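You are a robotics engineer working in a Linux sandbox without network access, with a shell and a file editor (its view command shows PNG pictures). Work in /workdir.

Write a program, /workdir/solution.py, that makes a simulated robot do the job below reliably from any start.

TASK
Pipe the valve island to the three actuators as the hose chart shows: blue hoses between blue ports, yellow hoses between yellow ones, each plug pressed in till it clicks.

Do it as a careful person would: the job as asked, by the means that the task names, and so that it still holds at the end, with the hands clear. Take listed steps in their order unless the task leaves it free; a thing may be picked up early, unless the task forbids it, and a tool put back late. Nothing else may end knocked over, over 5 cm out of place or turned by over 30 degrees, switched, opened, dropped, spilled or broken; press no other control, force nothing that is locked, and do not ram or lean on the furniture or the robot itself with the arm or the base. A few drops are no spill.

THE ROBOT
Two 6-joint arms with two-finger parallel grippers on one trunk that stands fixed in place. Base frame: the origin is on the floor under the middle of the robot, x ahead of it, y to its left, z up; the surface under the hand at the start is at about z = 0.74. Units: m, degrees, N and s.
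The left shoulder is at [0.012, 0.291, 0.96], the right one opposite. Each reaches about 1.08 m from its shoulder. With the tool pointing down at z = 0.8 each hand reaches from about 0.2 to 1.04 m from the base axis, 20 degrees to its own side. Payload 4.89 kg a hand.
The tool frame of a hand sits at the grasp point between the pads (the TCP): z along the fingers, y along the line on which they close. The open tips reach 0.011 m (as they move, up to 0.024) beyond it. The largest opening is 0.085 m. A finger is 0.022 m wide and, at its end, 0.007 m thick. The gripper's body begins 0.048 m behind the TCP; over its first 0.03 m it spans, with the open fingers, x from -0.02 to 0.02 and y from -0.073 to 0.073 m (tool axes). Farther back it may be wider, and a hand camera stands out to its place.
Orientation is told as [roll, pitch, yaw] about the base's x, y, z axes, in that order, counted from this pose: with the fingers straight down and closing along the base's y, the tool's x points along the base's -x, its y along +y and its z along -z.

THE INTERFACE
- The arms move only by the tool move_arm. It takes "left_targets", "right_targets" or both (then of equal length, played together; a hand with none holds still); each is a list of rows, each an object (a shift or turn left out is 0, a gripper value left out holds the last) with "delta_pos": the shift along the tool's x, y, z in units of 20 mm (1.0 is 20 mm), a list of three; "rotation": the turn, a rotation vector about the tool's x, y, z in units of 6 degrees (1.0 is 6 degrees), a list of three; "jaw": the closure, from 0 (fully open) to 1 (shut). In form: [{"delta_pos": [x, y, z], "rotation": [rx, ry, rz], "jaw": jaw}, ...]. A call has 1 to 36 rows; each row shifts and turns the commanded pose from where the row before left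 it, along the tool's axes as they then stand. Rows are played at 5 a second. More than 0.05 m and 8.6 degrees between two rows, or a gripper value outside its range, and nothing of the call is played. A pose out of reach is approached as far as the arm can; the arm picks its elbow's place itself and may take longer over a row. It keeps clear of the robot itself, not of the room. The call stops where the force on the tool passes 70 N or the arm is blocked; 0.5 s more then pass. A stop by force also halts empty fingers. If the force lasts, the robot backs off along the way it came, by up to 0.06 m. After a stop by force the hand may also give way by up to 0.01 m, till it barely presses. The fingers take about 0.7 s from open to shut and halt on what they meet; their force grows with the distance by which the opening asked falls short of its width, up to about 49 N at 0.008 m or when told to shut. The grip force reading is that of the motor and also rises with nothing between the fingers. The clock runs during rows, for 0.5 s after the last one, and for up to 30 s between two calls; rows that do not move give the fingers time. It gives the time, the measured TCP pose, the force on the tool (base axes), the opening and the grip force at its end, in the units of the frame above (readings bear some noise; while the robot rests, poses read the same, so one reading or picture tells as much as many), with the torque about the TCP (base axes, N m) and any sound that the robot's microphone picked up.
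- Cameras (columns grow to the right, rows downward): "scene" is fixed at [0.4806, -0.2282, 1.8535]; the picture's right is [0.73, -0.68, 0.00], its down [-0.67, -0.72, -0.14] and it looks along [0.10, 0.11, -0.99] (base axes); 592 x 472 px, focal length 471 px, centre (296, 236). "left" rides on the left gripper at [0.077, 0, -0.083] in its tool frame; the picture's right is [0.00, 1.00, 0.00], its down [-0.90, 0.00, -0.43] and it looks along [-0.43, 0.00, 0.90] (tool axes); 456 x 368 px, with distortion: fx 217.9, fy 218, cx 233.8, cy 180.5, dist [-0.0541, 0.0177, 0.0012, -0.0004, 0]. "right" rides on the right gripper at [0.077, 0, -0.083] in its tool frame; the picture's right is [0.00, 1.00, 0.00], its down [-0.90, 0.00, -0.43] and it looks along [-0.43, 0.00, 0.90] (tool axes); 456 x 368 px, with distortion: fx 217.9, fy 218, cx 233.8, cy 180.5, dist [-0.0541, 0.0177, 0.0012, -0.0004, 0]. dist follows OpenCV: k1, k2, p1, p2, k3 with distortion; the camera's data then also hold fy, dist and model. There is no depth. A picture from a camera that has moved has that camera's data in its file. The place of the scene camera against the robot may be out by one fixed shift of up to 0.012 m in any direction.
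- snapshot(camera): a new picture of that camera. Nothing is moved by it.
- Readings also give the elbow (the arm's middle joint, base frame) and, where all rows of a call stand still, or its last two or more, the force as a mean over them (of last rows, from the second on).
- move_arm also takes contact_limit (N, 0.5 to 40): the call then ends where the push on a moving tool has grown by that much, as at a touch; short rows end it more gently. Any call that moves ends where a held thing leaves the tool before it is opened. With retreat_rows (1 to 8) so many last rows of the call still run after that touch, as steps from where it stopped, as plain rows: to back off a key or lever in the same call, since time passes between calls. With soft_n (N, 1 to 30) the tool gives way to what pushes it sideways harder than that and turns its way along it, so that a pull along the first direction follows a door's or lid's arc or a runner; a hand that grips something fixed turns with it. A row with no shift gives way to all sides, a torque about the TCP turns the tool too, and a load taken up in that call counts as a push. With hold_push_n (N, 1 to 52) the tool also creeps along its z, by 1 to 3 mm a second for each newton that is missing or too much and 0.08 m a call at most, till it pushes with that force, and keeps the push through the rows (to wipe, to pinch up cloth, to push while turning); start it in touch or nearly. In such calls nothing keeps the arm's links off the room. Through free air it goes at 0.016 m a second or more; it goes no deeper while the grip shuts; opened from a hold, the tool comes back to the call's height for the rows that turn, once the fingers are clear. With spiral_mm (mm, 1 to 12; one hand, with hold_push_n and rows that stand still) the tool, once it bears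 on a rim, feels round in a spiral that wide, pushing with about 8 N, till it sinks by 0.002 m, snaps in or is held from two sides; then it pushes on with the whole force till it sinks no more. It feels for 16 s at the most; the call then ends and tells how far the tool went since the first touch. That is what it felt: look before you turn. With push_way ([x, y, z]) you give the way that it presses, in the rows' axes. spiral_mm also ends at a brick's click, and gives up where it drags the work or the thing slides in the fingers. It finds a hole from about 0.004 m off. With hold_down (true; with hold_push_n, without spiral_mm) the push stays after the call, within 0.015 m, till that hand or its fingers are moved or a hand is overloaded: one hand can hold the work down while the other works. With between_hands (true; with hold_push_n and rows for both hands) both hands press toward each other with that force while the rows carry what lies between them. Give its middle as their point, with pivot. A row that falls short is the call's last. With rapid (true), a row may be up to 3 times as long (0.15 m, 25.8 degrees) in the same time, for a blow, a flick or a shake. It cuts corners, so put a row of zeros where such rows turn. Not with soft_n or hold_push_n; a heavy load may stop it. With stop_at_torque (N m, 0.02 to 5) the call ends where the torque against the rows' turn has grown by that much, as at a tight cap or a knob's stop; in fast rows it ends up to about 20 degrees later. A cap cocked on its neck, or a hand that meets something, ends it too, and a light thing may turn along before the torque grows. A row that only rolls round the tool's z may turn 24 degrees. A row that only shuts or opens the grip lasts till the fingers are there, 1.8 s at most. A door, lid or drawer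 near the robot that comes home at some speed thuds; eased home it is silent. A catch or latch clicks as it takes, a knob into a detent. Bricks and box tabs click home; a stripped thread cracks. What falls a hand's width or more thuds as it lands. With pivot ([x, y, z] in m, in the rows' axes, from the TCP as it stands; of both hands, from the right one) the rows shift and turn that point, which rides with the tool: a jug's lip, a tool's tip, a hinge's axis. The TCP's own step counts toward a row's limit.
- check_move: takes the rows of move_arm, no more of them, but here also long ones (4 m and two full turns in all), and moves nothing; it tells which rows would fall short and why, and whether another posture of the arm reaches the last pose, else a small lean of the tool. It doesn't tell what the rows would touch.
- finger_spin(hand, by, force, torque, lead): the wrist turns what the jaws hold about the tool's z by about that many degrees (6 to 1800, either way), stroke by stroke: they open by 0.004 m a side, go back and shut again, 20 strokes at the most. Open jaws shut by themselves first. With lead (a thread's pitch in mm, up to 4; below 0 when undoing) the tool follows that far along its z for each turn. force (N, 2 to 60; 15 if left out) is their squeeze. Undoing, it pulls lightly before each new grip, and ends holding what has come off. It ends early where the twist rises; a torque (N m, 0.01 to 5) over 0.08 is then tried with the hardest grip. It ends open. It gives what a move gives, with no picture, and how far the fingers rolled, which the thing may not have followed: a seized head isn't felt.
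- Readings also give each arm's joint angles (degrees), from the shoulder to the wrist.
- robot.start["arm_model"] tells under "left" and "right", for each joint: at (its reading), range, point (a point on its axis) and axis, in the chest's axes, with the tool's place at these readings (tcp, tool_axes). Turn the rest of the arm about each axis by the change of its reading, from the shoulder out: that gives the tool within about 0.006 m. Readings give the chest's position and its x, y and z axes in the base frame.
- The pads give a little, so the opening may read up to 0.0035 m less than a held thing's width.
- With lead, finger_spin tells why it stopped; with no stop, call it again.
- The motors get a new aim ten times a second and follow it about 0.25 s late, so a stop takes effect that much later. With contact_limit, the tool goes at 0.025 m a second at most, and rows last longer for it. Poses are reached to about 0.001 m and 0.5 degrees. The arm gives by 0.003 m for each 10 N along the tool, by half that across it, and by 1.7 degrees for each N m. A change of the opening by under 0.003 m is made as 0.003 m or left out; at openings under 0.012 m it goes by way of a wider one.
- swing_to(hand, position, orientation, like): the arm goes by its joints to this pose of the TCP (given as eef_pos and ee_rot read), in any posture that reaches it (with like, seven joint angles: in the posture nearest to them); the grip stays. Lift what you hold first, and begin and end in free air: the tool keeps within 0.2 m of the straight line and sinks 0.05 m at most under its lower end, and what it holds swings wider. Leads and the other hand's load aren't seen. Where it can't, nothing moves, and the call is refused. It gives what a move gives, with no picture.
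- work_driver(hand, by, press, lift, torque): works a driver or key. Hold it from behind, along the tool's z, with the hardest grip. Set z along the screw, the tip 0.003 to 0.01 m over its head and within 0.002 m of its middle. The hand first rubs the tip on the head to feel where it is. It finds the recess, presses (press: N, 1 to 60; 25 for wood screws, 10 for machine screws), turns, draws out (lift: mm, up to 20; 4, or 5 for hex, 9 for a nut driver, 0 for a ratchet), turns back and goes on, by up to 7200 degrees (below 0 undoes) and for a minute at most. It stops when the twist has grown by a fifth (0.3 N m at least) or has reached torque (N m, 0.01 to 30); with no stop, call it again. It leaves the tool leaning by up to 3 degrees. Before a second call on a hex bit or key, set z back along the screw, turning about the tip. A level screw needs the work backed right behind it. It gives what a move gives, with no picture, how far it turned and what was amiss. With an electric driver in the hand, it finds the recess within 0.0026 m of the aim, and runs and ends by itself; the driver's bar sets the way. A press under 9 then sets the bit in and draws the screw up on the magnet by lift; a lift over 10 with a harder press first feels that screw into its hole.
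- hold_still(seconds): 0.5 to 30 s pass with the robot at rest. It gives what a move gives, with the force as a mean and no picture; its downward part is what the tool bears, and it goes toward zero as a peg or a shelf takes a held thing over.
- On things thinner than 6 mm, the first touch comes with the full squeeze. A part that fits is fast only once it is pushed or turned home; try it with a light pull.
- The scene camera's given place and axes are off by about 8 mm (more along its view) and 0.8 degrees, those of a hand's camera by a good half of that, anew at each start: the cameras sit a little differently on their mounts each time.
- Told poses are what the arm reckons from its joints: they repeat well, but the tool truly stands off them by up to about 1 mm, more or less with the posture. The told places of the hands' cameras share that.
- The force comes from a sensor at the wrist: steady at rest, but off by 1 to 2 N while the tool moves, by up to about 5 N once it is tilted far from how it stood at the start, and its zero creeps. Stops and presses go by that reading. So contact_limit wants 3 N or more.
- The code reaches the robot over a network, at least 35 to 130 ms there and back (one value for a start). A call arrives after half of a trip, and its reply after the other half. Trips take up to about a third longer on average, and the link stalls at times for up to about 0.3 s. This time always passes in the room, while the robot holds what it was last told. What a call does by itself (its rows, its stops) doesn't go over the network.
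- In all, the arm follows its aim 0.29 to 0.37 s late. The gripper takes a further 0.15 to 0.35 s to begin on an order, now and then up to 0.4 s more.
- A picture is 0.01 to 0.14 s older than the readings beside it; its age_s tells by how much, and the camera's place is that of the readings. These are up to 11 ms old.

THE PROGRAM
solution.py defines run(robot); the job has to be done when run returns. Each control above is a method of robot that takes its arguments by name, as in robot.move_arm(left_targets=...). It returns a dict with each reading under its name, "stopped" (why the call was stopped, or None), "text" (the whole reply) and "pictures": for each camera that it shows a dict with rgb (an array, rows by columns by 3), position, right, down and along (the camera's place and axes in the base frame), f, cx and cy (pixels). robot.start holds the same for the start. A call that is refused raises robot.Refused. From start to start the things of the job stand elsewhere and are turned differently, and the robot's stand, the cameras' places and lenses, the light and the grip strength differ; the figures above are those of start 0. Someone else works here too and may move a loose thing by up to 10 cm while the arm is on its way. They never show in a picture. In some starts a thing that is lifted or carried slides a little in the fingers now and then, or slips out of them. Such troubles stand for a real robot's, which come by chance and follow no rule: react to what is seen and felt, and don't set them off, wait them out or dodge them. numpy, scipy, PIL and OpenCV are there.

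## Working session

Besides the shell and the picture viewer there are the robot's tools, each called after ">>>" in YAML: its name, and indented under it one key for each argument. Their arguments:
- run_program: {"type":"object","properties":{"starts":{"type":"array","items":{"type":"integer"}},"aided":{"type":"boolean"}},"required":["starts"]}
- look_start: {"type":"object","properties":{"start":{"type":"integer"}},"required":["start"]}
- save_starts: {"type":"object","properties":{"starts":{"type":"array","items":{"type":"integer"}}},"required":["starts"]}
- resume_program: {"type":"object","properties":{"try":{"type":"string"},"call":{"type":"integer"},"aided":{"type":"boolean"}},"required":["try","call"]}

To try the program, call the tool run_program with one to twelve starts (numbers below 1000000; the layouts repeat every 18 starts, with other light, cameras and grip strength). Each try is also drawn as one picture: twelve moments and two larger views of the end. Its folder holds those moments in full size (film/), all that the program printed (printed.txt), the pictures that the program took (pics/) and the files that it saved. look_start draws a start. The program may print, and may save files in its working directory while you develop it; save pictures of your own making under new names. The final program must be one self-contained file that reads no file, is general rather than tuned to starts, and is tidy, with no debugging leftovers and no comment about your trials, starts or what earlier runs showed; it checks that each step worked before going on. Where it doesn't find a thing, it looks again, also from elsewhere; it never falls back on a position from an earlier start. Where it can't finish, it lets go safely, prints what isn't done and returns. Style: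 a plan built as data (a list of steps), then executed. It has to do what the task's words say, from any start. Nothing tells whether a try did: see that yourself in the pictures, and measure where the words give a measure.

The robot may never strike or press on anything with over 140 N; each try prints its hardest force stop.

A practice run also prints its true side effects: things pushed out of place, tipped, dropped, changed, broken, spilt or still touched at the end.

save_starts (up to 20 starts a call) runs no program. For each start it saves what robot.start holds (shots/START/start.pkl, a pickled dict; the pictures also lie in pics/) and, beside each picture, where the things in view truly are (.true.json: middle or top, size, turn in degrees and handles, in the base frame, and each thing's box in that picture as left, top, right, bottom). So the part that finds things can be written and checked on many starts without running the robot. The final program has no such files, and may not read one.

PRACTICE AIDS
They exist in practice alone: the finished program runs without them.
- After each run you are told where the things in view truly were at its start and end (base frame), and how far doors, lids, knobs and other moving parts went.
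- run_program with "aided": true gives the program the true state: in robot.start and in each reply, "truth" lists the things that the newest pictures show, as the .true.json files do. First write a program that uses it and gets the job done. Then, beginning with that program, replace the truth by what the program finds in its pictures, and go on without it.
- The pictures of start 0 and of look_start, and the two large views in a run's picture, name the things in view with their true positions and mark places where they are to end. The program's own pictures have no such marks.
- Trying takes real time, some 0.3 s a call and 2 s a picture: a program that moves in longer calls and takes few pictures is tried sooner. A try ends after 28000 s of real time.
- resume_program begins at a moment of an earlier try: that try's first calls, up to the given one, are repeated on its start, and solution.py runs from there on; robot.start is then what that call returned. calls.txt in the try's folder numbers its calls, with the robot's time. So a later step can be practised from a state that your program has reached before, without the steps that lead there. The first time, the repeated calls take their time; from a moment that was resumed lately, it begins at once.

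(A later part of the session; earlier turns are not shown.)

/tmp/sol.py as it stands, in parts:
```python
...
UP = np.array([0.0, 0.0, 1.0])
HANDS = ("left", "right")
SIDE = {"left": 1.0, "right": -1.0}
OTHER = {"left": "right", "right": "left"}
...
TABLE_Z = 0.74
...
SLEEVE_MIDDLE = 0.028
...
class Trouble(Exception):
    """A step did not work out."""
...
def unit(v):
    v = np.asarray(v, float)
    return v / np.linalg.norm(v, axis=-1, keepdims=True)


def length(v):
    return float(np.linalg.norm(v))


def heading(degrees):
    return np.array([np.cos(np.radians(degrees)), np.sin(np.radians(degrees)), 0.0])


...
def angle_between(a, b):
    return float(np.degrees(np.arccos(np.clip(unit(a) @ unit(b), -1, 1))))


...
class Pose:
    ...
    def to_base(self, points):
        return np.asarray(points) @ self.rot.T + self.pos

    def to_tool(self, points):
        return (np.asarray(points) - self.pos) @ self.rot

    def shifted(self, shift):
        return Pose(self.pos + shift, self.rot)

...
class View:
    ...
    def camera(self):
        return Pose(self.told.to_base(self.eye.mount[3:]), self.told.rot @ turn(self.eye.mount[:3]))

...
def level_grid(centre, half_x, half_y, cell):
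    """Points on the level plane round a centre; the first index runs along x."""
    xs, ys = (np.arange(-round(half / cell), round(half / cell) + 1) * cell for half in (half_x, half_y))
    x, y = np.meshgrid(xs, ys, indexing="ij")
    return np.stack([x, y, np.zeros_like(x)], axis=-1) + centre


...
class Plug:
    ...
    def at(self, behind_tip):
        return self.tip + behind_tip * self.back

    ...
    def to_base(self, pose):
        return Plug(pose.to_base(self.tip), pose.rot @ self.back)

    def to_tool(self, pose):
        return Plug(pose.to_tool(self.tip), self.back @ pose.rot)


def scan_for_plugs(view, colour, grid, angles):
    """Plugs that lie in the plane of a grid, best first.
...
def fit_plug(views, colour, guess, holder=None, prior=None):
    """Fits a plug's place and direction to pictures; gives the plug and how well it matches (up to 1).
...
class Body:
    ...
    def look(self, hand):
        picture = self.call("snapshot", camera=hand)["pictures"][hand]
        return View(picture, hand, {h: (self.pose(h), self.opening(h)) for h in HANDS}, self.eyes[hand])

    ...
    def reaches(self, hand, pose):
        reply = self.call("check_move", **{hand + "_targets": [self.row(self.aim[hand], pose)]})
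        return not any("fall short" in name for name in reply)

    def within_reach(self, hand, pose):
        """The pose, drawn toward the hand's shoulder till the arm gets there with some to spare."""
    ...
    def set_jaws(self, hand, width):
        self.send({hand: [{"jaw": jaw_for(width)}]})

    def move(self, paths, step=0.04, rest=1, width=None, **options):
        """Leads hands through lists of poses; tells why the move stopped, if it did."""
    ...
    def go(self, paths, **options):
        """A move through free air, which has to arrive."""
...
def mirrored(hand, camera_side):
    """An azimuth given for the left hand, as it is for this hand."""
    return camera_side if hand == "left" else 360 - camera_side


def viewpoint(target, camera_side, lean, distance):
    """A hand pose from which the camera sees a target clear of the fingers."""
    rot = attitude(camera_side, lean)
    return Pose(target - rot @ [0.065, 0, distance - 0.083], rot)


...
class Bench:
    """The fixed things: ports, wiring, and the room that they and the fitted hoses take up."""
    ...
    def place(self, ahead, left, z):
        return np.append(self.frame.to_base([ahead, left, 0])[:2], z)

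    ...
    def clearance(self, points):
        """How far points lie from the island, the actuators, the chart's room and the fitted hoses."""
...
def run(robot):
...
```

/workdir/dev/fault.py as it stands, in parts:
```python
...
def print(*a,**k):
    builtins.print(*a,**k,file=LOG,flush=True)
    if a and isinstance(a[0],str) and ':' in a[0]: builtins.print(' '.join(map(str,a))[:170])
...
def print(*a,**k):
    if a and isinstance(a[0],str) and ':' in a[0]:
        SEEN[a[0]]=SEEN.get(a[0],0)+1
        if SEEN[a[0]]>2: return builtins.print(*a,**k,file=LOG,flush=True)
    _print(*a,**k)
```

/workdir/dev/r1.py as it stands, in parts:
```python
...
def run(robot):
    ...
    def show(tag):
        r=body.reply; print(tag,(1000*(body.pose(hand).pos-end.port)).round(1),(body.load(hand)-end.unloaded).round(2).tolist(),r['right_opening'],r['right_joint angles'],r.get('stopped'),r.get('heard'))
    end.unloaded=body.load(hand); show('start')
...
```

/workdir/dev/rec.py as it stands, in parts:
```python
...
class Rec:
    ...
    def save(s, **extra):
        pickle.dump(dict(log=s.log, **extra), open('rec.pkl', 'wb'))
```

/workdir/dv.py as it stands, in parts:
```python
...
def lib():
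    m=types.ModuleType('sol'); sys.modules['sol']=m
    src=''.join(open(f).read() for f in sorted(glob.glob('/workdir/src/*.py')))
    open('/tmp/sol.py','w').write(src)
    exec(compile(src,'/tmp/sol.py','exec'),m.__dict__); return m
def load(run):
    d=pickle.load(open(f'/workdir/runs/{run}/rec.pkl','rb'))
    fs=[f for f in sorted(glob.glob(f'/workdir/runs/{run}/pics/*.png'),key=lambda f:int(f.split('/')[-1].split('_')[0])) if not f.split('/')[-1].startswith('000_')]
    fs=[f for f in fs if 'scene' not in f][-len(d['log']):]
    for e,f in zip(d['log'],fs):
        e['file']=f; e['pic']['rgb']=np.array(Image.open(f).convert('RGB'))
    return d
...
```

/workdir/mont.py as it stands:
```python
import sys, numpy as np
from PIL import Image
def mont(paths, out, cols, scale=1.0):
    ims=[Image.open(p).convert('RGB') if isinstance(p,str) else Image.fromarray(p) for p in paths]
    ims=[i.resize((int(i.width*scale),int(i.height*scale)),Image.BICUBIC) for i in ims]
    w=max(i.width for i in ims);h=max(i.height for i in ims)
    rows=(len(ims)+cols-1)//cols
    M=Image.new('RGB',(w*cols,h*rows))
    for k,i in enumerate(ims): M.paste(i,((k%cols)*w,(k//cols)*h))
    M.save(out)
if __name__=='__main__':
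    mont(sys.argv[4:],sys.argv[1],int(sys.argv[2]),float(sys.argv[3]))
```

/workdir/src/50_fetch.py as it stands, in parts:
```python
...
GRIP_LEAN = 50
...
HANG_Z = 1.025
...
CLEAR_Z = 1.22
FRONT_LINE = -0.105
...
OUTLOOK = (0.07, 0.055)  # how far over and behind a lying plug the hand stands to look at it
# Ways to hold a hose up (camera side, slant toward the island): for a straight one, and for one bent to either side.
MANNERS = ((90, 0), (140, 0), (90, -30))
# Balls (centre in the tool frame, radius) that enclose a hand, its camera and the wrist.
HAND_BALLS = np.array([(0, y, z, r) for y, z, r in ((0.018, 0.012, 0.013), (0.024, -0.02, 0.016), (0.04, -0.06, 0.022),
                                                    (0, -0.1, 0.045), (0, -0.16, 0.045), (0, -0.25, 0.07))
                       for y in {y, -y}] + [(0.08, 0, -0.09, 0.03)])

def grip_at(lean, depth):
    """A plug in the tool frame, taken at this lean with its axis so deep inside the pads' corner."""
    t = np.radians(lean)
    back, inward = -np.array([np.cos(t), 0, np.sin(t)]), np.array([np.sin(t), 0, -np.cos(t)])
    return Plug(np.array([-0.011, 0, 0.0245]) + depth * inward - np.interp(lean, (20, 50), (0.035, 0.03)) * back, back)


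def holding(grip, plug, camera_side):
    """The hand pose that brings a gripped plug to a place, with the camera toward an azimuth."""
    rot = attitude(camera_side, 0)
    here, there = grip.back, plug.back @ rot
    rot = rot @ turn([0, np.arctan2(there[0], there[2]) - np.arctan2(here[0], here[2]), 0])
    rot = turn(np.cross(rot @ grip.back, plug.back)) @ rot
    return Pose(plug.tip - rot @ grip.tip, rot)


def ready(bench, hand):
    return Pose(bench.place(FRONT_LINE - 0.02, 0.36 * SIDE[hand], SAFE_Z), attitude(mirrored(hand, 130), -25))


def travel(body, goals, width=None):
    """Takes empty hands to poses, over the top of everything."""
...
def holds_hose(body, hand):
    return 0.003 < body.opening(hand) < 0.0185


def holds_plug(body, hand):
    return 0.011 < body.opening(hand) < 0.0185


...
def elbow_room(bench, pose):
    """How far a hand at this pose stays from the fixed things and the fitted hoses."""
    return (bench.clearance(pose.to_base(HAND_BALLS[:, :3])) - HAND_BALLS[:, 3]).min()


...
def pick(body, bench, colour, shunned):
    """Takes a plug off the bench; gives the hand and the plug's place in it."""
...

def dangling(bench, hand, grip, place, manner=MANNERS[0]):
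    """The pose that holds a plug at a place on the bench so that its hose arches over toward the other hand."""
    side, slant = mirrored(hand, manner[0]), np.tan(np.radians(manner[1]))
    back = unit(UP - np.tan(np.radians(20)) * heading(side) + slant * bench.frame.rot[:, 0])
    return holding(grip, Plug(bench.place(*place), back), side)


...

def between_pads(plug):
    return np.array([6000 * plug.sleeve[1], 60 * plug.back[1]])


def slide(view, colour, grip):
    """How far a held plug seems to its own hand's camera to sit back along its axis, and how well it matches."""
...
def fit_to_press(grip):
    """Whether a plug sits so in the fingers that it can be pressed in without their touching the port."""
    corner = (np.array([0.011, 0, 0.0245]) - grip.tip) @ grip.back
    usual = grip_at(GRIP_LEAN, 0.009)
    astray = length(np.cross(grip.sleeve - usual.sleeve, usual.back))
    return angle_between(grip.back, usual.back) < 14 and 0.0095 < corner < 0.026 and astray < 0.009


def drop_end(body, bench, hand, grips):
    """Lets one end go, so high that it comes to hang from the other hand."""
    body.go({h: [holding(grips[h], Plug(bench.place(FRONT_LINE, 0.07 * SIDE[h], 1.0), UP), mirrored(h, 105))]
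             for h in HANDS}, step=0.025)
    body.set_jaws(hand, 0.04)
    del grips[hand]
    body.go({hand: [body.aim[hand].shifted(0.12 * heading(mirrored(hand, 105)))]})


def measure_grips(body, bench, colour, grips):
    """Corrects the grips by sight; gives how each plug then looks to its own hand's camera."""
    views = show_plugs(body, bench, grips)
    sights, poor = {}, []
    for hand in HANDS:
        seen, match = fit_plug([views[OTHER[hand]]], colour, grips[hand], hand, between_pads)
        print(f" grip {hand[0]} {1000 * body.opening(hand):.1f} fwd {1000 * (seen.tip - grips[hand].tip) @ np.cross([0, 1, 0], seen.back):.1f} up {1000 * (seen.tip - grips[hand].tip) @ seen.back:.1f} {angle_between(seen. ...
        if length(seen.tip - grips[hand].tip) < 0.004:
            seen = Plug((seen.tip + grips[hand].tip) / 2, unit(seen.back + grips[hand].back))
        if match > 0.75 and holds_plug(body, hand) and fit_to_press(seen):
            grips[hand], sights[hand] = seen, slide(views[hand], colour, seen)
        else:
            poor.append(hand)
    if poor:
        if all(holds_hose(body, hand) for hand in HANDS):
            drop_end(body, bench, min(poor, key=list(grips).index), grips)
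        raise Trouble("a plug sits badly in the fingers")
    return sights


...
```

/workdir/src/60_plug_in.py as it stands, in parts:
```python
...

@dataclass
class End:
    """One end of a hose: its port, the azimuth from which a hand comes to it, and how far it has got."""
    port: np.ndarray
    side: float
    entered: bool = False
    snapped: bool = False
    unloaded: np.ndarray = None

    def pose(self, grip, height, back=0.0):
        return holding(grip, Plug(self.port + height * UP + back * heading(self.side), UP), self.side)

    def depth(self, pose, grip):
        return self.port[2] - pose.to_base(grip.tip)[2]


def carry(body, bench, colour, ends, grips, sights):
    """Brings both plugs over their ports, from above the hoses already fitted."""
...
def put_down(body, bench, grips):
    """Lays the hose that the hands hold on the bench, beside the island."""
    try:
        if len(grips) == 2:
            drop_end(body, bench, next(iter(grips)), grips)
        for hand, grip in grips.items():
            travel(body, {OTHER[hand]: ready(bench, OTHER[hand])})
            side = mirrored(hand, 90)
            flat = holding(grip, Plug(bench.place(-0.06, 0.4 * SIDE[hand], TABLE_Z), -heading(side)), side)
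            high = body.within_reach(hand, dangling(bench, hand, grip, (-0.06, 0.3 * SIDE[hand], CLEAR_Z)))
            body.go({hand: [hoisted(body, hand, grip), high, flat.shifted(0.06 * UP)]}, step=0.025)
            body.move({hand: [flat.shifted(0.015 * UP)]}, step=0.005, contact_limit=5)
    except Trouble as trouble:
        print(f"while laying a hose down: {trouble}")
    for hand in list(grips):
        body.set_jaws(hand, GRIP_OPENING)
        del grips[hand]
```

```bash
cd /workdir && cat > /tmp/t.py <<'E'
import sys; sys.path.insert(0,'/workdir')
from dv import *
S=lib()
for f in sorted(glob.glob('/workdir/runs/025*/rec.pkl'))+['/workdir/runs/028_start215/rec.pkl']:
    d=pickle.load(open(f,'rb')); b=S.Bench(d['ports'],d['wiring']); seen=set()
    groups=[];last=-9
    for e in d['log']:
        if 'sight_hanging' not in e['who']: continue
        if e['call']-last>2: groups.append([])
        groups[-1].append(e); last=e['call']
    for g in groups:
        if len(g)<7: continue
        h=S.OTHER[g[0]['cam']]; hp=np.array(g[0]['read'][h+'_eef_pos']); out={}
        for e in g:
            for t in e['truth']:
                if 'hose plug' in t['name']:
                    c=np.array(t['centre'])
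                    if np.linalg.norm(c-hp)>.04 and np.linalg.norm(d['ports'].reshape(-1,3)-c,axis=1).min()>.02 and c[2]>.752 and c[2]<1.3: out[t['name'][0]]=((1000*b.frame.to_tool(c)).round().astype(int).tolist(),t['tilt'])
        key=str([(np.array(v[0])//15).tolist() for v in out.values()])
        if key in seen: continue
        seen.add(key)
        print(f.split('/')[-2][4:],g[0]['call'],h,round(g[0]['read'][h+'_opening'],3),out)
E
python3 /tmp/t.py
```

```text
start110 358 right 0.015 {'b': ([-221, 73, 40], 18)}
start110 401 left 0.015 {'b': ([-11, -110, 40], 24)}
start110 419 left 0.015 {'b': ([39, -9, 114], 45)}
start115 444 left 0.016 {'b': ([13, -44, 28], 22)}
start115 462 left 0.016 {'b': ([65, 9, 118], 13)}
start115 537 left 0.015 {'y': ([-9, -81, 46], 21)}
start115 555 left 0.015 {'y': ([21, 39, 48], 20)}
start115 573 left 0.015 {'y': ([-78, -138, 41], 23)}
start115 593 left 0.015 {'y': ([-9, -85, 40], 21)}
start115 611 left 0.015 {'y': ([17, 26, 40], 22)}
start115 656 right 0.015 {'y': ([30, -31, 68], 13)}
start115 674 right 0.015 {'y': ([-8, -58, 41], 23)}
start115 692 right 0.015 {'y': ([-27, 73, 54], 22)}
start115 712 right 0.015 {'y': ([2, 42, 39], 23)}
start115 748 right 0.015 {'y': ([-28, 76, 53], 22)}
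start115 768 right 0.015 {'y': ([1, 45, 39], 23)}
start115 786 right 0.015 {'y': ([-11, -43, 36], 26)}
start115 824 right 0.015 {'y': ([-1, 46, 38], 23)}
start115 860 right 0.015 {'y': ([-33, 84, 50], 22)}
start115 916 right 0.015 {'y': ([-37, 90, 48], 22)}
start115 954 right 0.014 {'y': ([-16, -25, 29], 27)}
start117 125 right 0.016 {'y': ([-93, 153, 23], 4)}
start117 143 right 0.016 {'y': ([21, 90, 22], 4)}
start117 435 left 0.016 {'b': ([-21, -124, 28], 5)}
start117 453 left 0.016 {'b': ([56, -20, 33], 7)}
start117 496 left 0.014 {'b': ([-233, -57, 26], 3)}
start117 593 right 0.016 {}
start123 509 right 0.014 {'b': ([54, 23, 67], 17)}
start123 527 right 0.014 {'b': ([-20, -44, 8], 25)}
start123 545 right 0.014 {'b': ([-33, 88, 25], 21)}
start123 565 right 0.014 {'b': ([-5, 38, 11], 24)}
start123 583 right 0.014 {'b': ([-21, -54, 10], 25)}
start123 713 right 0.014 {'b': ([-36, 94, 17], 22)}
start123 747 left 0.016 {'b': ([18, 82, 93], 37)}
start123 767 left 0.014 {'b': ([-5, 40, 18], 38)}
start123 785 left 0.014 {'b': ([-36, -81, 30], 38)}
start123 807 left 0.014 {'b': ([-18, -60, 16], 40)}
start123 883 left 0.015 {'b': ([-7, 104, 57], 25)}
start123 903 left 0.015 {'b': ([-19, 72, 35], 36)}
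start123 921 left 0.015 {'b': ([-18, -51, 53], 35)}
start123 943 left 0.015 {'b': ([-18, -24, 28], 40)}
start123 963 left 0.014 {'b': ([0, 44, 32], 36)}
start123 981 left 0.014 {'b': ([-35, -84, 45], 35)}
start123 1003 left 0.014 {'b': ([-14, -59, 30], 38)}
start123 1023 left 0.014 {'b': ([0, 45, 32], 36)}
start123 1063 left 0.014 {'b': ([-14, -60, 29], 37)}
start123 1083 left 0.014 {'b': ([2, 40, 26], 36)}
start123 1101 left 0.014 {'b': ([-40, -95, 38], 35)}
start123 1401 right 0.016 {}
start125 379 left 0.014 {'y': ([4, 104, 82], 16)}
start125 397 left 0.014 {'y': ([22, 44, 38], 21)}
start125 540 left 0.016 {'b': ([-19, -121, 34], 15)}
start125 559 left 0.016 {'b': ([33, -1, 29], 16)}
start215 408 left 0.004 {}
```

```bash
cd /workdir && mkdir -p bak/028 && cp src/*.py bak/028/
python3 - <<'E'
p='src/50_fetch.py'; s=open(p).read()
s=s.replace('''# Ways to hold a hose up (camera side, slant toward the island): for a straight one, and for one bent to either side.
MANNERS = ((90, 0), (140, 0), (90, -30))
''','')
s=s.replace('''def grip_at(lean, depth):''','''@dataclass
class Manner:
    """A way to hold a hose up by one end, and where its other end then hangs."""
    height: float
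    outboard: float
    tilt: float
    span: float
    drop: float
    scatter: float


# Low for a straight hose; above everything, with a wider search, for one that has kept a bend.
MANNERS = (Manner(HANG_Z, 0.0, 20, 0.155, 0.225, 0.09), Manner(CLEAR_Z, 0.15, 55, 0.19, 0.25, 0.17),
           Manner(CLEAR_Z, 0.05, 20, 0.12, 0.19, 0.17))


def grip_at(lean, depth):''')
a=s.index('def dangling('); b=s.index('def between_pads')
s=s[:a]+'''def dangling(bench, hand, grip, place, tilt=20):
    """The pose that holds a plug at a place on the bench so that its hose arches over toward the other hand."""
    side = mirrored(hand, 90)
    return holding(grip, Plug(bench.place(*place), unit(UP - np.tan(np.radians(tilt)) * heading(side))), side)


def hang(body, bench, hand, grip, manner):
    """Holds one end high over the front of the bench; gives where the other end's sleeve should hang."""
    def pose(ahead, left, z):
        return body.within_reach(hand, dangling(bench, hand, grip, (ahead, left, z), manner.tilt))

    tip = body.aim[hand].to_base(grip.tip)
    ahead, left, _ = bench.frame.to_tool(tip)
    path = [pose(FRONT_LINE, manner.outboard * SIDE[hand], manner.height)]
    if tip[2] > manner.height + 0.05:
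        path.insert(0, pose(FRONT_LINE, 0.0, tip[2]))
    elif tip[2] < 0.88 and abs(left) > 0.2:
        path[:0] = [pose(x, left + 0.03 * SIDE[hand], HANG_Z + 0.02) for x in (ahead, FRONT_LINE)]
    body.go({hand: path}, step=0.025)
    if not holds_hose(body, hand):
        raise Trouble("the hose slipped from the fingers")
    return path[-1].to_base(grip.tip) + [0, -manner.span * SIDE[hand], SLEEVE_MIDDLE - manner.drop]


def taking(hand, plug, back=0.0):
    """The pose of a hand that takes a hanging plug, drawn back from it by a distance."""
    pose = holding(grip_at(GRIP_LEAN, 0.0105), plug, mirrored(hand, 105))
    return pose.shifted(back * (np.cross(pose.rot[:, 1], plug.back) + plug.back / 3))


def hangs_free(bench, hand, plug):
    """Whether a hand can take this plug without touching the bench or what stands on it."""
    goal = taking(hand, plug)
    lowest = (goal.to_base(HAND_BALLS[:, :3])[:, 2] - HAND_BALLS[:, 3]).min()
    return angle_between(plug.back, UP) < 75 and lowest > TABLE_Z + 0.01 and elbow_room(bench, goal) > -0.004


def sightings(view, colour, middle, scatter):
    """What looks like a hanging plug round a place in one picture, as (ray to it, its direction as seen)."""
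    sight = middle - view.camera.pos
    aside = unit(np.cross(sight, UP))
    flat = level_grid(np.zeros(3), scatter, scatter, 0.001)
    plane = flat[..., :1] * unit(UP + np.cross(aside, unit(sight))) + flat[..., 1:2] * aside
    found = [entry for part in ((1.0,) if scatter < 0.1 else (0.7, 1.0, 1.35))
             for entry in scan_for_plugs(view, colour, view.camera.pos + part * sight + plane, np.arange(-80, 81, 8))]
    seen = []
    for plug, _ in sorted(found, key=lambda entry: -entry[1]):
        ray = unit(plug.sleeve - view.camera.pos)
        if all(angle_between(ray, other) > 2 for other, _ in seen):
            seen.append((ray, plug.back))
    return seen[:round(60 * scatter) + 1]


def hanging(plug):
    return 3 * plug.back[:2]


def find_hanging(views, bench, colour, middle, scatter):
    """The plug that hangs free round a place, by two pictures."""
    eyes = [view.camera.pos for view in views]
    best, plug = 0.55, None
    for pair in itertools.product(*(sightings(view, colour, middle, scatter) for view in views)):
        rays, backs = np.transpose(pair, (1, 0, 2))
        far = np.linalg.lstsq(rays.T * [1, -1], eyes[1] - eyes[0], rcond=None)[0]
        points = eyes + far[:, None] * rays
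        sleeve = points.mean(axis=0)
        if length(points[0] - points[1]) < 0.012 and length(sleeve - middle) < scatter:
            normals = unit(np.cross(rays, backs))
            back = unit(np.linalg.solve(normals.T @ normals + 0.05 * np.eye(3), backs.sum(axis=0)))
            fitted, match = fit_plug(views, colour, Plug(sleeve - SLEEVE_MIDDLE * back, back), prior=hanging)
            if match > best and hangs_free(bench, views[0].hand, fitted):
                best, plug = match, fitted
    return plug


def sight_hanging(body, bench, hand, colour, expected, scatter):
    """Looks at the hanging plug from several sides till two findings agree; gives it or None."""
    views, plug = [], None
    for camera_side in (100, 145, 100, 135, 85, 150, 110):
        middle, within = (plug.sleeve, 0.06) if plug else (expected, scatter)
        station = viewpoint(middle, mirrored(hand, camera_side), -50, 0.11 + 1.15 * within)
        if not body.reaches(hand, station):
            continue
        if views:
            body.go({hand: [station]}, rest=2)
        else:
            travel(body, {hand: station}, 0.04)
        views.append(body.look(hand))
        before, plug = plug, len(views) > 1 and find_hanging(views[-2:], bench, colour, middle, within)
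        if before and plug and length(plug.sleeve - before.sleeve) < 0.006:
            return plug
    return None


def take_hanging(body, hand, plug):
    """Takes the plug that hangs from the other hand; gives its place in the fingers."""
    body.go({hand: [taking(hand, plug, 0.03)]}, step=0.02, rest=0)
    if not body.move({hand: [taking(hand, plug)]}, step=0.005, contact_limit=12):
        body.set_jaws(hand, 0)
        if holds_plug(body, hand):
            return grip_at(GRIP_LEAN, 0.0105)
        body.set_jaws(hand, 0.04)
    body.go({hand: [taking(hand, plug, 0.06)]})
    raise Trouble("the hanging plug was not caught")


'''+s[b:]
open(p,'w').write(s)
E
cat > t10.py <<'E'
import sys,time; sys.path.insert(0,'/workdir')
from dv import *
from multiprocessing import Pool
S=lib()
def one(run):
    d=load(run); V=[v for v in views(S,d) if 'sight_hanging' in v.e['who']]; b=S.Bench(d['ports'],d['wiring']); groups=[]; last=-9; out=[]
    for v in V:
        if v.e['call']-last>3: groups.append([])
        groups[-1].append(v); last=v.e['call']
    for g in groups[:int(sys.argv[3])]:
        if len(g)<2: continue
        h=S.OTHER[g[0].hand]; hp=g[0].hands[h][0].pos; T=[]
        for v in g:
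            for t in v.e['truth']:
                if 'hose plug' in t['name']:
                    c=np.array(t['centre'])
                    if np.linalg.norm(c-hp)>.04 and np.linalg.norm(d['ports'].reshape(-1,3)-c,axis=1).min()>.02 and .755<c[2]<1.3: T.append((t['name'].split()[0],c,t['tilt']))
        if not T: continue
        col,c,tilt=T[min(1,len(T)-1)]
        exp=b.place(S.FRONT_LINE,-.155*S.SIDE[h],.828); t0=time.time()
        p=S.find_hanging(g[:2],b,col,exp,float(sys.argv[2])); t1=time.time()-t0
        q=p and len(g)>2 and S.find_hanging(g[1:3],b,col,p.sleeve,.06)
        e=lambda p: f'{1000*np.linalg.norm(p.at(.022)-c):.0f}mm/{S.angle_between(p.back,S.UP):.0f}' if p else '-'
        out.append(f"{len(g)}:{1000*np.linalg.norm(c-exp):.0f}/{tilt}>{e(p)},{e(q)}({t1:.1f}s)")
    return run[4:]+' '+'  '.join(out)
if __name__=='__main__':
    runs=[f.split('/')[-2] for f in sorted(glob.glob(f'/workdir/runs/{sys.argv[1]}*/rec.pkl'))]
    with Pool(4) as P:
        for r in P.imap(one,runs): print(r)
E
nproc; time python3 t10.py 028 0.09 8
```

```text
2
start198 3:14/4>1mm/3,1mm/3(0.6s)  3:14/4>1mm/4,1mm/3(0.5s)  3:14/4>1mm/6,0mm/5(0.6s)  3:13/4>1mm/3,1mm/3(0.4s)  3:18/5>4mm/3,1mm/3(0.6s)
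start199 5:22/2>-,-(0.2s)  5:22/2>-,-(0.7s)  5:20/2>-,-(0.6s)  3:16/4>6mm/4,3mm/3(0.5s)  3:15/4>7mm/3,2mm/3(0.5s)  4:13/4>9mm/6,4mm/4(0.8s)
start200 3:15/4>1mm/3,1mm/3(0.4s)  5:20/6>11mm/10,5mm/6(0.5s)  3:9/4>2mm/6,1mm/4(0.6s)  3:16/2>8mm/9,3mm/2(0.6s)  4:13/4>7mm/7,2mm/2(0.6s)  3:9/4>1mm/5,1mm/4(0.6s)
start201 3:15/4>1mm/5,1mm/5(0.7s)  3:21/4>2mm/5,2mm/3(0.7s)  3:13/3>1mm/3,1mm/4(0.5s)  3:20/7>8mm/7,5mm/4(0.5s)  3:14/4>1mm/4,1mm/4(0.5s)  3:11/4>1mm/3,1mm/3(0.5s)  4:41/15>-,-(0.7s)
start203 5:22/2>12mm/11,6mm/5(0.6s)  3:13/4>1mm/4,2mm/4(0.7s)  3:17/4>2mm/3,1mm/3(0.6s)  5:10/4>21mm/19,15mm/18(0.6s)  3:15/4>1mm/3,1mm/3(0.5s)  3:10/4>1mm/4,1mm/4(0.6s)
start206 5:19/2>25mm/4,7mm/4(0.6s)  5:15/6>9mm/6,3mm/3(0.5s)  4:14/5>-,-(0.6s)  5:16/5>12mm/6,4mm/5(0.6s)  6:22/8>-,-(0.7s)  3:15/4>2mm/4,2mm/4(0.6s)
start209 3:16/6>3mm/7,3mm/4(0.6s)  3:15/4>1mm/3,1mm/3(0.4s)  4:14/5>-,-(0.7s)  3:13/4>1mm/4,1mm/4(0.5s)  3:18/4>2mm/3,1mm/3(0.4s)  3:18/4>1mm/4,1mm/4(0.4s)
start213 3:20/6>8mm/12,5mm/4(0.7s)  3:14/4>2mm/2,2mm/3(0.5s)  5:11/6>20mm/8,12mm/3(0.7s)  5:23/7>-,-(0.6s)  7:242/17>-,-(0.1s)  7:225/67>-,-(0.1s)  7:71/4>64mm/19,30mm/24(0.3s)
start215 3:10/4>2mm/5,1mm/4(0.2s)  3:17/4>2mm/3,1mm/3(0.2s)  5:18/5>-,-(0.3s)  3:10/4>1mm/3,1mm/4(0.2s)  4:15/5>12mm/4,6mm/3(0.3s)
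real	0m18.954s
user	0m32.645s
sys	0m0.657s
```

```bash
cd /workdir && grep -n -A12 "yellow hose of valve 1 " runs/028_start213/log.txt | cut -c1-200; grep -n -B3 "hanging plug was not" runs/028_start201/log.txt | cut -c1-200; time python3 t10.py 025 0.17 22
```

```text
24:yellow hose of valve 1 371.0 263
25- pick right 50 [ 0.815 -0.384] 275
26- hang right (90, 0) [-94. 159.   5.] [-0.04 -0.08  1.  ] 288
27- grip l 14.1 fwd 0.5 up 0.9 1deg m0.98 grip r 16.0 fwd -1.6 up -0.9 3deg m0.98 hover l 0.2 0.05 hover r 0.5 -0.09 [3.3 3.9] in l [-0.7 -0.5] 
28- [4.7 4.7] in r [-0.9 -0.7] 
29- 16~16N/6.1 29~23N/10.2 snap 25~24N/10.3 l
30- depth 13.8 14~20N/7.0 28~23N/11.4 snap 26~22N/12.3 r
31- depth 14.7blue hose of valve 2 472.1 322
32- pick left 50 [0.697 0.354] 88
33- hang left (90, 0) [ -89. -155.    1.] [-0.04  0.04  1.  ] 347
34- grip l 16.0 fwd -0.7 up -0.2 0deg m0.92 grip r 14.1 fwd -3.9 up -2.3 2deg m0.92 hover l 0.5 0.05 hover r -0.3 0.05 [0.5 4.7] in l [ 0.4 -0.5] 
35- [0.7 0.8] [0.8 0.8] [1.0 1.0] [3.4 3.7] in r [-0.9 -0.6] 
36- 16~19N/5.2 27~22N/9.8 snap 24~23N/10.7 l
23- depth 12.5yellow hose of valve 1 357.6 243
24- pick right 50 [ 0.572 -0.531] 269
25- hang right (90, 0) [-95. 167.  11.] [-0.06  0.05  1.  ] 264
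26:yellow hose of valve 1: the hanging plug was not caught
start110 5:22/2>25mm/7,11mm/3(2.2s)  4:19/4>8mm/3,2mm/3(3.6s)  4:20/5>19mm/13,7mm/4(11.2s)  3:15/4>3mm/3,1mm/3(6.1s)  7:144/18>229mm/5,229mm/5(23.2s)  3:21/18>1mm/19,1mm/19(69.7s)  7:104/24>-,-(9.6s)  7:221/45>120mm/7,120mm/6(4.1s)  3:10/27>2mm/27,2mm/27(12.7s)
start115 5:23/3>10mm/3,-(3.4s)  3:15/4>4mm/6,2mm/4(3.8s)  4:25/4>9mm/3,5mm/5(14.0s)  3:15/4>2mm/3,2mm/5(11.3s)  3:18/5>4mm/3,4mm/3(22.2s)  5:23/22>147mm/4,147mm/5(82.0s)  7:162/22>23mm/7,-(9.7s)  7:251/13>140mm/7,140mm/7(3.2s)  3:8/23>4mm/24,2mm/22(5.5s)  7:122/21>46mm/4,46mm/6(3.1s)  7:232/20>141mm/5,141mm/5(1.6s)  7:34/22>4mm/22,18mm/22(4.3s)  7:119/21>39mm/6,39mm/5(1.3s)  7:218/22>126mm/5,126mm/4(3.5s)  4:29/23>4mm/24,16mm/23(4.0s)  7:233/13>114mm/4,115mm/5(1.4s)  7:234/23>121mm/5,121mm/5(2.4s)  7:116/22>58mm/34,61mm/7(3.9s)  7:155/23>41mm/4,41mm/4(3.2s)  7:232/24>120mm/6,120mm/6(2.6s)  7:113/22>62mm/4,62mm/2(6.1s)
start117 7:21/2>29mm/3,12mm/6(5.4s)  7:143/4>1mm/7,2mm/7(1.5s)  4:89/5>11mm/9,2mm/3(6.4s)  6:15/4>4mm/6,2mm/4(5.6s)  3:21/4>3mm/4,2mm/3(8.9s)  4:18/4>7mm/4,2mm/3(9.5s)  4:13/4>9mm/5,1mm/3(7.3s)  3:14/4>2mm/6,2mm/5(3.6s)  7:89/5>78mm/5,-(14.9s)  7:211/7>69mm/6,69mm/7(5.2s)  3:17/6>2mm/6,2mm/6(12.0s)  7:163/4>236mm/6,236mm/6(9.0s)  3:44/3>2mm/2,1mm/2(8.0s)  3:20/30>3mm/30,1mm/30(36.5s)
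start120 3:18/6>7mm/2,5mm/4(6.5s)  3:15/4>1mm/6,2mm/4(3.8s)  3:13/3>1mm/3,2mm/4(5.2s)  3:15/4>1mm/4,1mm/4(3.9s)  3:13/4>141mm/7,140mm/5(4.9s)  5:24/7>4mm/7,5mm/2(3.3s)  5:36/26>138mm/5,136mm/5(16.5s)
start123 4:10/5>11mm/15,3mm/10(1.9s)  5:17/5>-,-(5.4s)  3:14/4>2mm/2,1mm/3(6.8s)  3:16/8>1mm/6,1mm/6(7.7s)  3:11/5>5mm/7,0mm/4(8.5s)  3:10/4>2mm/5,1mm/4(2.6s)  5:55/12>175mm/5,174mm/5(19.5s)  7:210/17>104mm/6,104mm/7(34.4s)  7:218/25>137mm/6,137mm/6(23.6s)  7:99/21>38mm/6,38mm/7(36.6s)  7:155/24>54mm/6,54mm/7(17.6s)  7:226/25>147mm/7,147mm/8(9.0s)  7:97/22>39mm/7,38mm/7(15.5s)  7:157/24>55mm/6,55mm/7(9.9s)  7:227/25>148mm/7,148mm/6(8.3s)  7:97/22>38mm/6,38mm/7(17.9s)  7:157/24>55mm/6,55mm/6(8.4s)  7:216/27>133mm/7,133mm/7(13.8s)  7:93/22>-,-(13.0s)  7:274/37>160mm/5,160mm/5(1.1s)  7:220/38>-,-(1.2s)
start125 3:11/4>1mm/4,1mm/4(2.1s)  3:7/4>4mm/4,1mm/3(2.6s)  3:11/4>2mm/3,1mm/3(3.6s)  3:10/5>6mm/5,4mm/3(4.0s)  5:20/2>131mm/6,131mm/6(4.0s)  7:285/17>212mm/4,212mm/4(0.9s)  7:236/21>144mm/5,144mm/4(0.9s)  4:59/22>68mm/9,67mm/14(2.3s)  4:39/31>6mm/33,3mm/34(8.6s)  5:17/16>-,-(35.0s)  7:93/15>2mm/14,1mm/15(1.9s)  7:208/16>66mm/5,66mm/5(0.4s)  3:19/17>131mm/5,132mm/5(3.7s)
real	5m34.738s
user	10m45.802s
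sys	0m2.253s
```

```bash
cd /workdir && sed -n '258,272p' runs/028_start201/calls.txt | tr '\n' ';'; echo; sed -n '24,31p' runs/028_start201/log.txt | cut -c1-200; cat > /tmp/t.py <<'E'
import sys; sys.path.insert(0,'/workdir')
from dv import *
S=lib(); d=load('028_start201'); V=views(S,d); b=S.Bench(d['ports'],d['wiring'])
sel=[v for v in V if v.e['call'] in range(259,281)]
ims=[]
for v in sel[:8]:
    im=v.e['pic']['rgb'][::-1,::-1].copy(); cv2.putText(im,f"{v.e['call']} {v.hand}",(5,20),0,.6,(255,0,0),2); ims.append(im)
    print(v.e['call'],v.e['read']['right_opening'],[((1000*b.frame.to_tool(t['centre'])).round().tolist(),t['tilt']) for t in v.e['truth'] if t['name']=='yellow hose plug' and b.frame.to_tool(t['centre'])[0]<-.03])
while len(ims)%4: ims.append(np.zeros_like(ims[0]))
Image.fromarray(np.vstack([np.hstack(ims[i:i+4]) for i in range(0,len(ims),4)])).save('/workdir/v/a.png')
E
python3 /tmp/t.py
```

```text
258 383.4 s move_arm;259 386.4 s move_arm;260 386.5 s snapshot;261 389.0 s move_arm;262 389.1 s snapshot;263 391.9 s move_arm;264 392.0 s snapshot;265 394.0 s move_arm;266 396.4 s move_arm;267 397.9 s move_arm;268 399.5 s move_arm;269 400.9 s move_arm;270 403.4 s move_arm;271 405.4 s move_arm;272 406.5 s move_arm;
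 pick right 50 [ 0.572 -0.531] 269
 hang right (90, 0) [-95. 167.  11.] [-0.06  0.05  1.  ] 264
yellow hose of valve 1: the hanging plug was not caught
 at call 269
 hang right (90, 0) [-93. 157.   2.] [-0.04 -0.06  1.  ] 278
 grip l 13.9 fwd 0.6 up 0.7 0deg m0.92 grip r 16.0 fwd 1.6 up -1.1 2deg m0.95 hover l 0.5 0.12 hover r 0.3 -0.10 [3.3 4.3] in l [-0.5 -0.8] 
 [4.1 4.1] in r [-0.1 -0.5] 
 15~14N/8.4 snap 23~24N/8.7 l
260 0.016 [([-95.0, 147.0, 25.0], 2), ([-106.0, 10.0, 251.0], 20)]
262 0.016 [([-93.0, 171.0, 32.0], 7), ([-106.0, 10.0, 251.0], 20)]
264 0.016 [([-94.0, 156.0, 26.0], 4), ([-106.0, 10.0, 251.0], 20)]
274 0.016 [([-94.0, 156.0, 25.0], 4), ([-106.0, 10.0, 251.0], 21)]
276 0.016 [([-94.0, 156.0, 25.0], 4), ([-106.0, 10.0, 251.0], 21)]
278 0.016 [([-94.0, 156.0, 25.0], 4), ([-106.0, 10.0, 251.0], 21)]
```

View /workdir/v/a.png

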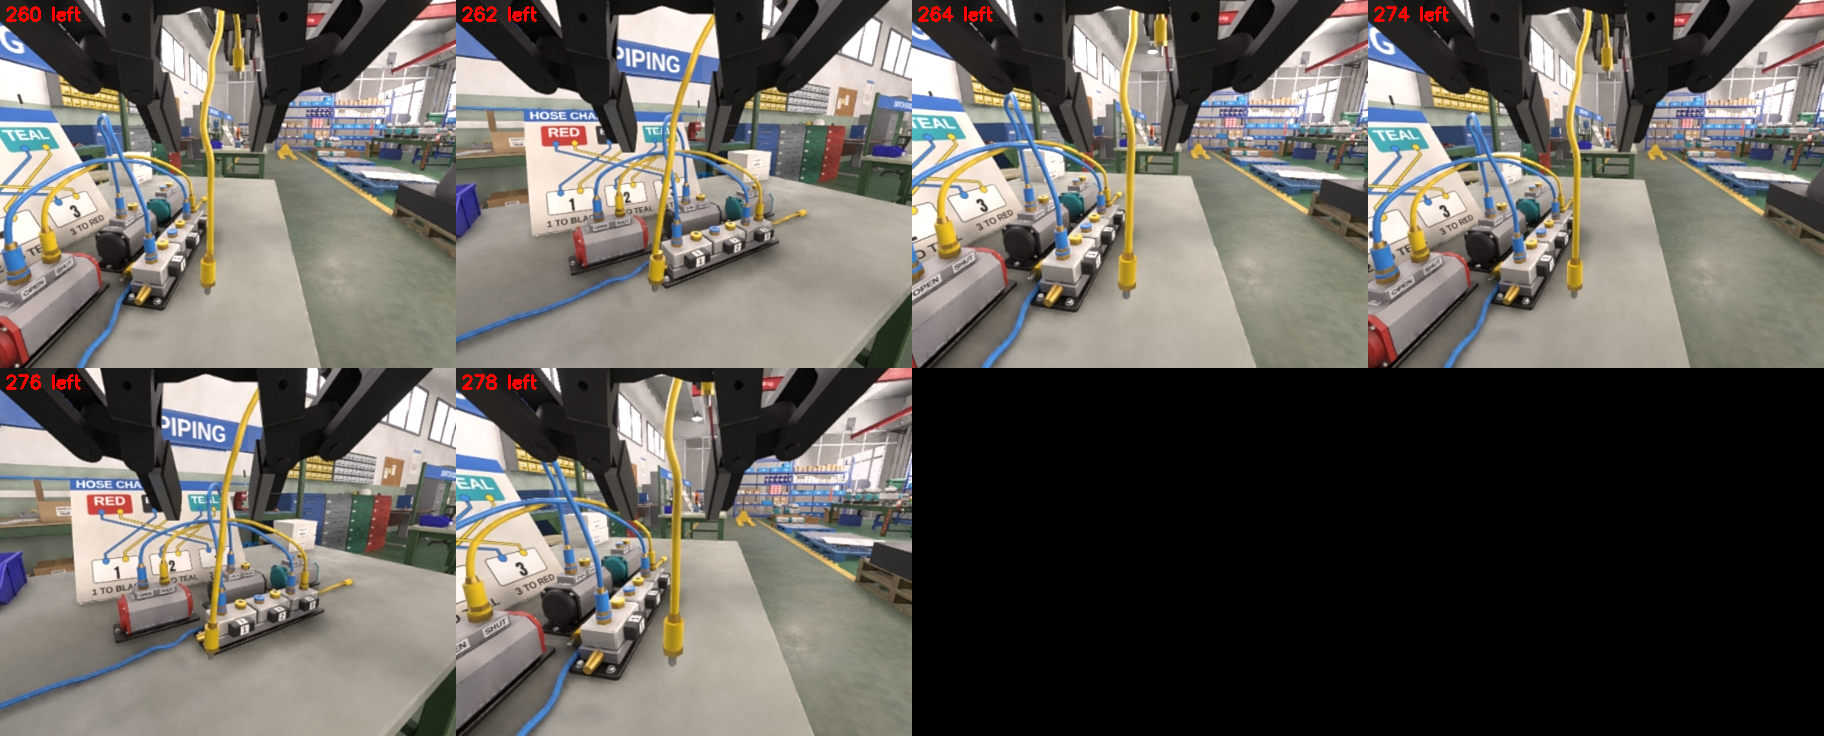

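```bash
cd /workdir && python3 - <<'E'
p='src/50_fetch.py'; s=open(p).read()
a=s.index('def sightings('); b=s.index('def take_hanging')
s=s[:a]+'''def sightings(view, colour, middle, scatter):
    """What looks like a hanging plug round a place in one picture, as (score, ray to it, its direction as seen)."""
    sight = middle - view.camera.pos
    aside = unit(np.cross(sight, UP))
    flat = level_grid(np.zeros(3), scatter, scatter, 0.001)
    plane = flat[..., :1] * unit(UP + np.cross(aside, unit(sight))) + flat[..., 1:2] * aside
    found = [entry for part in ((1.0,) if scatter < 0.1 else (0.7, 1.0, 1.35))
             for entry in scan_for_plugs(view, colour, view.camera.pos + part * sight + plane, np.arange(-80, 81, 8))]
    seen = []
    for plug, score in sorted(found, key=lambda entry: -entry[1]):
        ray = unit(plug.sleeve - view.camera.pos)
        if all(angle_between(ray, other) > 2 for _, other, _ in seen):
            seen.append((score, ray, plug.back))
    return seen[:10]


def hanging(plug):
    return 3 * plug.back[:2]


def find_hanging(views, bench, colour, middle, scatter):
    """The plug that hangs free round a place, by two pictures."""
    eyes = np.array([view.camera.pos for view in views])
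    guesses = []
    for pair in itertools.product(*(sightings(view, colour, middle, scatter) for view in views)):
        scores, rays, backs = map(np.array, zip(*pair))
        far = np.linalg.lstsq(rays.T * [1, -1], eyes[1] - eyes[0], rcond=None)[0]
        points = eyes + far[:, None] * rays
        sleeve = points.mean(axis=0)
        if (length(points[0] - points[1]) < 0.012 and length(sleeve - middle) < scatter
                and bench.clearance(sleeve[None])[0] > 0.025):
            normals = unit(np.cross(rays, backs))
            back = unit(np.linalg.solve(normals.T @ normals + 0.05 * np.eye(3), backs.sum(axis=0)))
            guesses.append((scores.sum(), Plug(sleeve - SLEEVE_MIDDLE * back, back)))
    best, plug = 0.55, None
    for _, guess in sorted(guesses, key=lambda entry: -entry[0])[:4]:
        fitted, match = fit_plug(views, colour, guess, prior=hanging)
        if match > best and hangs_free(bench, views[0].hand, fitted):
            best, plug = match, fitted
    return plug


def sight_hanging(body, bench, hand, colour, expected, scatter):
    """Looks at the hanging plug from two sides by turns till it is seen to hang still; gives it or None."""
    views, plug = [], None
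    for camera_side in (145, 100, 140, 95, 150, 105, 135, 90):
        middle, within = (plug.sleeve, 0.06) if plug else (expected, scatter)
        station = viewpoint(middle, mirrored(hand, camera_side), -50, 0.11 + 1.15 * within)
        if not body.reaches(hand, station):
            continue
        if views:
            body.go({hand: [station]}, rest=2)
        else:
            travel(body, {hand: station}, 0.04)
        views.append(body.look(hand))
        before, plug = plug, len(views) > 1 and find_hanging(views[-2:], bench, colour, middle, within)
        if before and plug and length(plug.sleeve - before.sleeve) < 0.006:
            return plug
    return None


'''+s[b:]

a=s.index('def drop_end('); b=s.index('def measure_grips')
s=s[:a]+'''def side_by_side(body, bench, grips):
    """Brings both ends of a hose together, high over the front of the bench."""
    body.go({hand: [holding(grip, Plug(bench.place(FRONT_LINE, 0.07 * SIDE[hand], 1.0), UP), mirrored(hand, 105))]
             for hand, grip in grips.items()}, step=0.025)


def drop_end(body, hand, grips):
    """Lets one end go, so high that it comes to hang from the other hand."""
    rise = max(1.0 - body.aim[OTHER[hand]].pos[2], 0)
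    body.go({h: [body.aim[h].shifted(rise * UP)] for h in HANDS}, step=0.025, rest=0)
    body.set_jaws(hand, 0.04)
    del grips[hand]
    away = -0.06 * body.aim[hand].rot[:, 2] + 0.08 * heading(mirrored(hand, 105))
    body.go({hand: [body.aim[hand].shifted(away)]})


'''+s[b:]
a=s.index('        if match > 0.75 and holds_plug(body, hand) and fit_to_press(seen):')
s=s[:a]+'''        clear = match > 0.75 and holds_plug(body, hand) and angle_between(seen.back, USUAL_GRIP.back) < 45
        if clear:
            grips[hand] = seen
        if clear and fit_to_press(seen):
            sights[hand] = slide(views[hand], colour, seen)
        else:
            poor.append(hand)
    if poor:
        if all(holds_plug(body, hand) for hand in HANDS):
            side_by_side(body, bench, grips)
            drop_end(body, min(poor, key=list(grips).index), grips)
        raise Trouble("a plug sits badly in the fingers")
    return sights


def take_other_end(body, bench, colour, grips):
    """Holds up the end that one hand has and takes the other end with the free hand."""
    (hand, grip), = grips.items()
    taker = OTHER[hand]
    for manner in MANNERS if holds_plug(body, hand) else MANNERS[1:]:
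        expected = hang(body, bench, hand, grip, manner)
        plug = sight_hanging(body, bench, taker, colour, expected, manner.scatter)
        print(" hang", hand, MANNERS.index(manner), plug and (1000 * (plug.sleeve - expected)).round(), plug and plug.back.round(2), body.robot.calls)  # DBG
        if plug:
            grips[taker] = take_hanging(body, taker, plug)
            if manner.height > HANG_Z and holds_plug(body, hand):
                side_by_side(body, bench, grips)
            return
        travel(body, {taker: ready(bench, taker)})
    raise Trouble("the other end does not hang free")


def fetch(body, bench, colour, grips, shunned):
    """Gets one plug of a hose into each hand."""
    if not grips:
        hand, grips[hand] = pick(body, bench, colour, shunned)
    if len(grips) == 1:
        take_other_end(body, bench, colour, grips)
    for hand in HANDS:
        if not holds_plug(body, hand):
            if all(holds_hose(body, h) for h in HANDS):
                drop_end(body, hand, grips)
            raise Trouble("a plug has slid out of the fingers")
'''
s=s.replace('''    usual = grip_at(GRIP_LEAN, 0.009)
    astray = length(np.cross(grip.sleeve - usual.sleeve, usual.back))
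    return angle_between(grip.back, usual.back) < 14''','''    astray = length(np.cross(grip.sleeve - USUAL_GRIP.sleeve, USUAL_GRIP.back))
    return angle_between(grip.back, USUAL_GRIP.back) < 14''')
s=s.replace('''def holding(grip, plug, camera_side):''','''USUAL_GRIP = grip_at(GRIP_LEAN, 0.009)


def holding(grip, plug, camera_side):''')
open(p,'w').write(s)
p='src/60_plug_in.py'; s=open(p).read()
s=s.replace("drop_end(body, bench, next(iter(grips)), grips)","drop_end(body, next(iter(grips)), grips)")
open(p,'w').write(s)
E
time python3 t10.py 025_start11 0.17 16; time python3 t10.py 028_start20 0.09 8
```

```text
start110 5:22/2>25mm/7,11mm/3(1.4s)  4:19/4>8mm/3,2mm/3(2.4s)  4:20/5>19mm/13,7mm/4(2.6s)  3:15/4>3mm/3,1mm/3(5.5s)  7:144/18>-,-(5.6s)  3:21/18>1mm/19,1mm/19(6.7s)  7:104/24>-,-(5.9s)  7:221/45>-,-(2.1s)  3:10/27>2mm/27,2mm/27(3.4s)
start115 5:23/3>10mm/3,-(2.5s)  3:15/4>4mm/6,2mm/4(3.0s)  4:25/4>9mm/3,5mm/5(5.9s)  3:15/4>2mm/3,2mm/5(3.5s)  3:18/5>4mm/3,4mm/3(6.3s)  5:23/22>-,-(6.2s)  7:162/22>-,-(5.1s)  7:251/13>-,-(1.7s)  3:8/23>4mm/24,2mm/22(2.9s)  7:122/21>23mm/38,1mm/24(1.1s)  7:232/20>-,-(0.5s)  7:34/22>4mm/22,18mm/22(1.7s)  7:119/21>22mm/16,28mm/47(0.7s)  7:218/22>-,-(1.2s)  4:29/23>4mm/24,16mm/23(1.6s)
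start117 7:21/2>29mm/3,12mm/6(2.8s)  7:143/4>1mm/7,2mm/7(1.5s)  4:89/5>11mm/9,2mm/3(4.4s)  6:15/4>4mm/6,2mm/4(3.8s)  3:21/4>3mm/4,2mm/3(6.4s)  4:18/4>7mm/4,2mm/3(6.0s)  4:13/4>9mm/5,1mm/3(5.3s)  3:14/4>2mm/6,2mm/5(1.5s)  7:89/5>-,-(3.7s)  7:211/7>-,-(1.4s)  3:17/6>2mm/6,2mm/6(3.1s)  7:163/4>-,-(3.3s)  3:44/3>2mm/2,1mm/2(1.7s)  3:20/30>3mm/30,1mm/30(3.2s)
start200 3:15/4>1mm/3,1mm/3(0.3s)  5:20/6>11mm/10,5mm/6(0.5s)  3:9/4>2mm/6,1mm/4(0.7s)  3:16/2>8mm/9,3mm/2(0.7s)  4:13/4>7mm/7,2mm/2(0.6s)  3:9/4>1mm/5,1mm/4(0.5s)
start201 3:15/4>1mm/5,1mm/5(0.7s)  3:21/4>2mm/5,2mm/3(0.8s)  3:13/3>1mm/3,1mm/4(0.5s)  3:20/7>8mm/7,5mm/4(0.6s)  3:14/4>1mm/4,1mm/4(0.6s)  3:11/4>1mm/3,1mm/3(0.5s)  4:41/15>-,-(0.7s)
start203 5:22/2>12mm/11,6mm/5(0.8s)  3:13/4>1mm/4,2mm/4(0.7s)  3:17/4>2mm/3,1mm/3(0.7s)  5:10/4>21mm/19,15mm/18(0.6s)  3:15/4>1mm/3,1mm/3(0.5s)  3:10/4>1mm/4,1mm/4(0.6s)
start206 5:19/2>25mm/4,7mm/4(0.8s)  5:15/6>9mm/6,3mm/3(0.4s)  4:14/5>-,-(0.7s)  5:16/5>12mm/6,4mm/5(0.6s)  6:22/8>-,-(0.7s)  3:15/4>2mm/4,2mm/4(0.6s)
start209 3:16/6>3mm/7,3mm/4(0.3s)  3:15/4>1mm/3,1mm/3(0.2s)  4:14/5>-,-(0.3s)  3:13/4>1mm/4,1mm/4(0.2s)  3:18/4>2mm/3,1mm/3(0.2s)  3:18/4>1mm/4,1mm/4(0.2s)
real	0m59.332s
user	1m55.095s
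sys	0m1.164s

real	0m11.789s
user	0m19.989s
sys	0m0.402s
```

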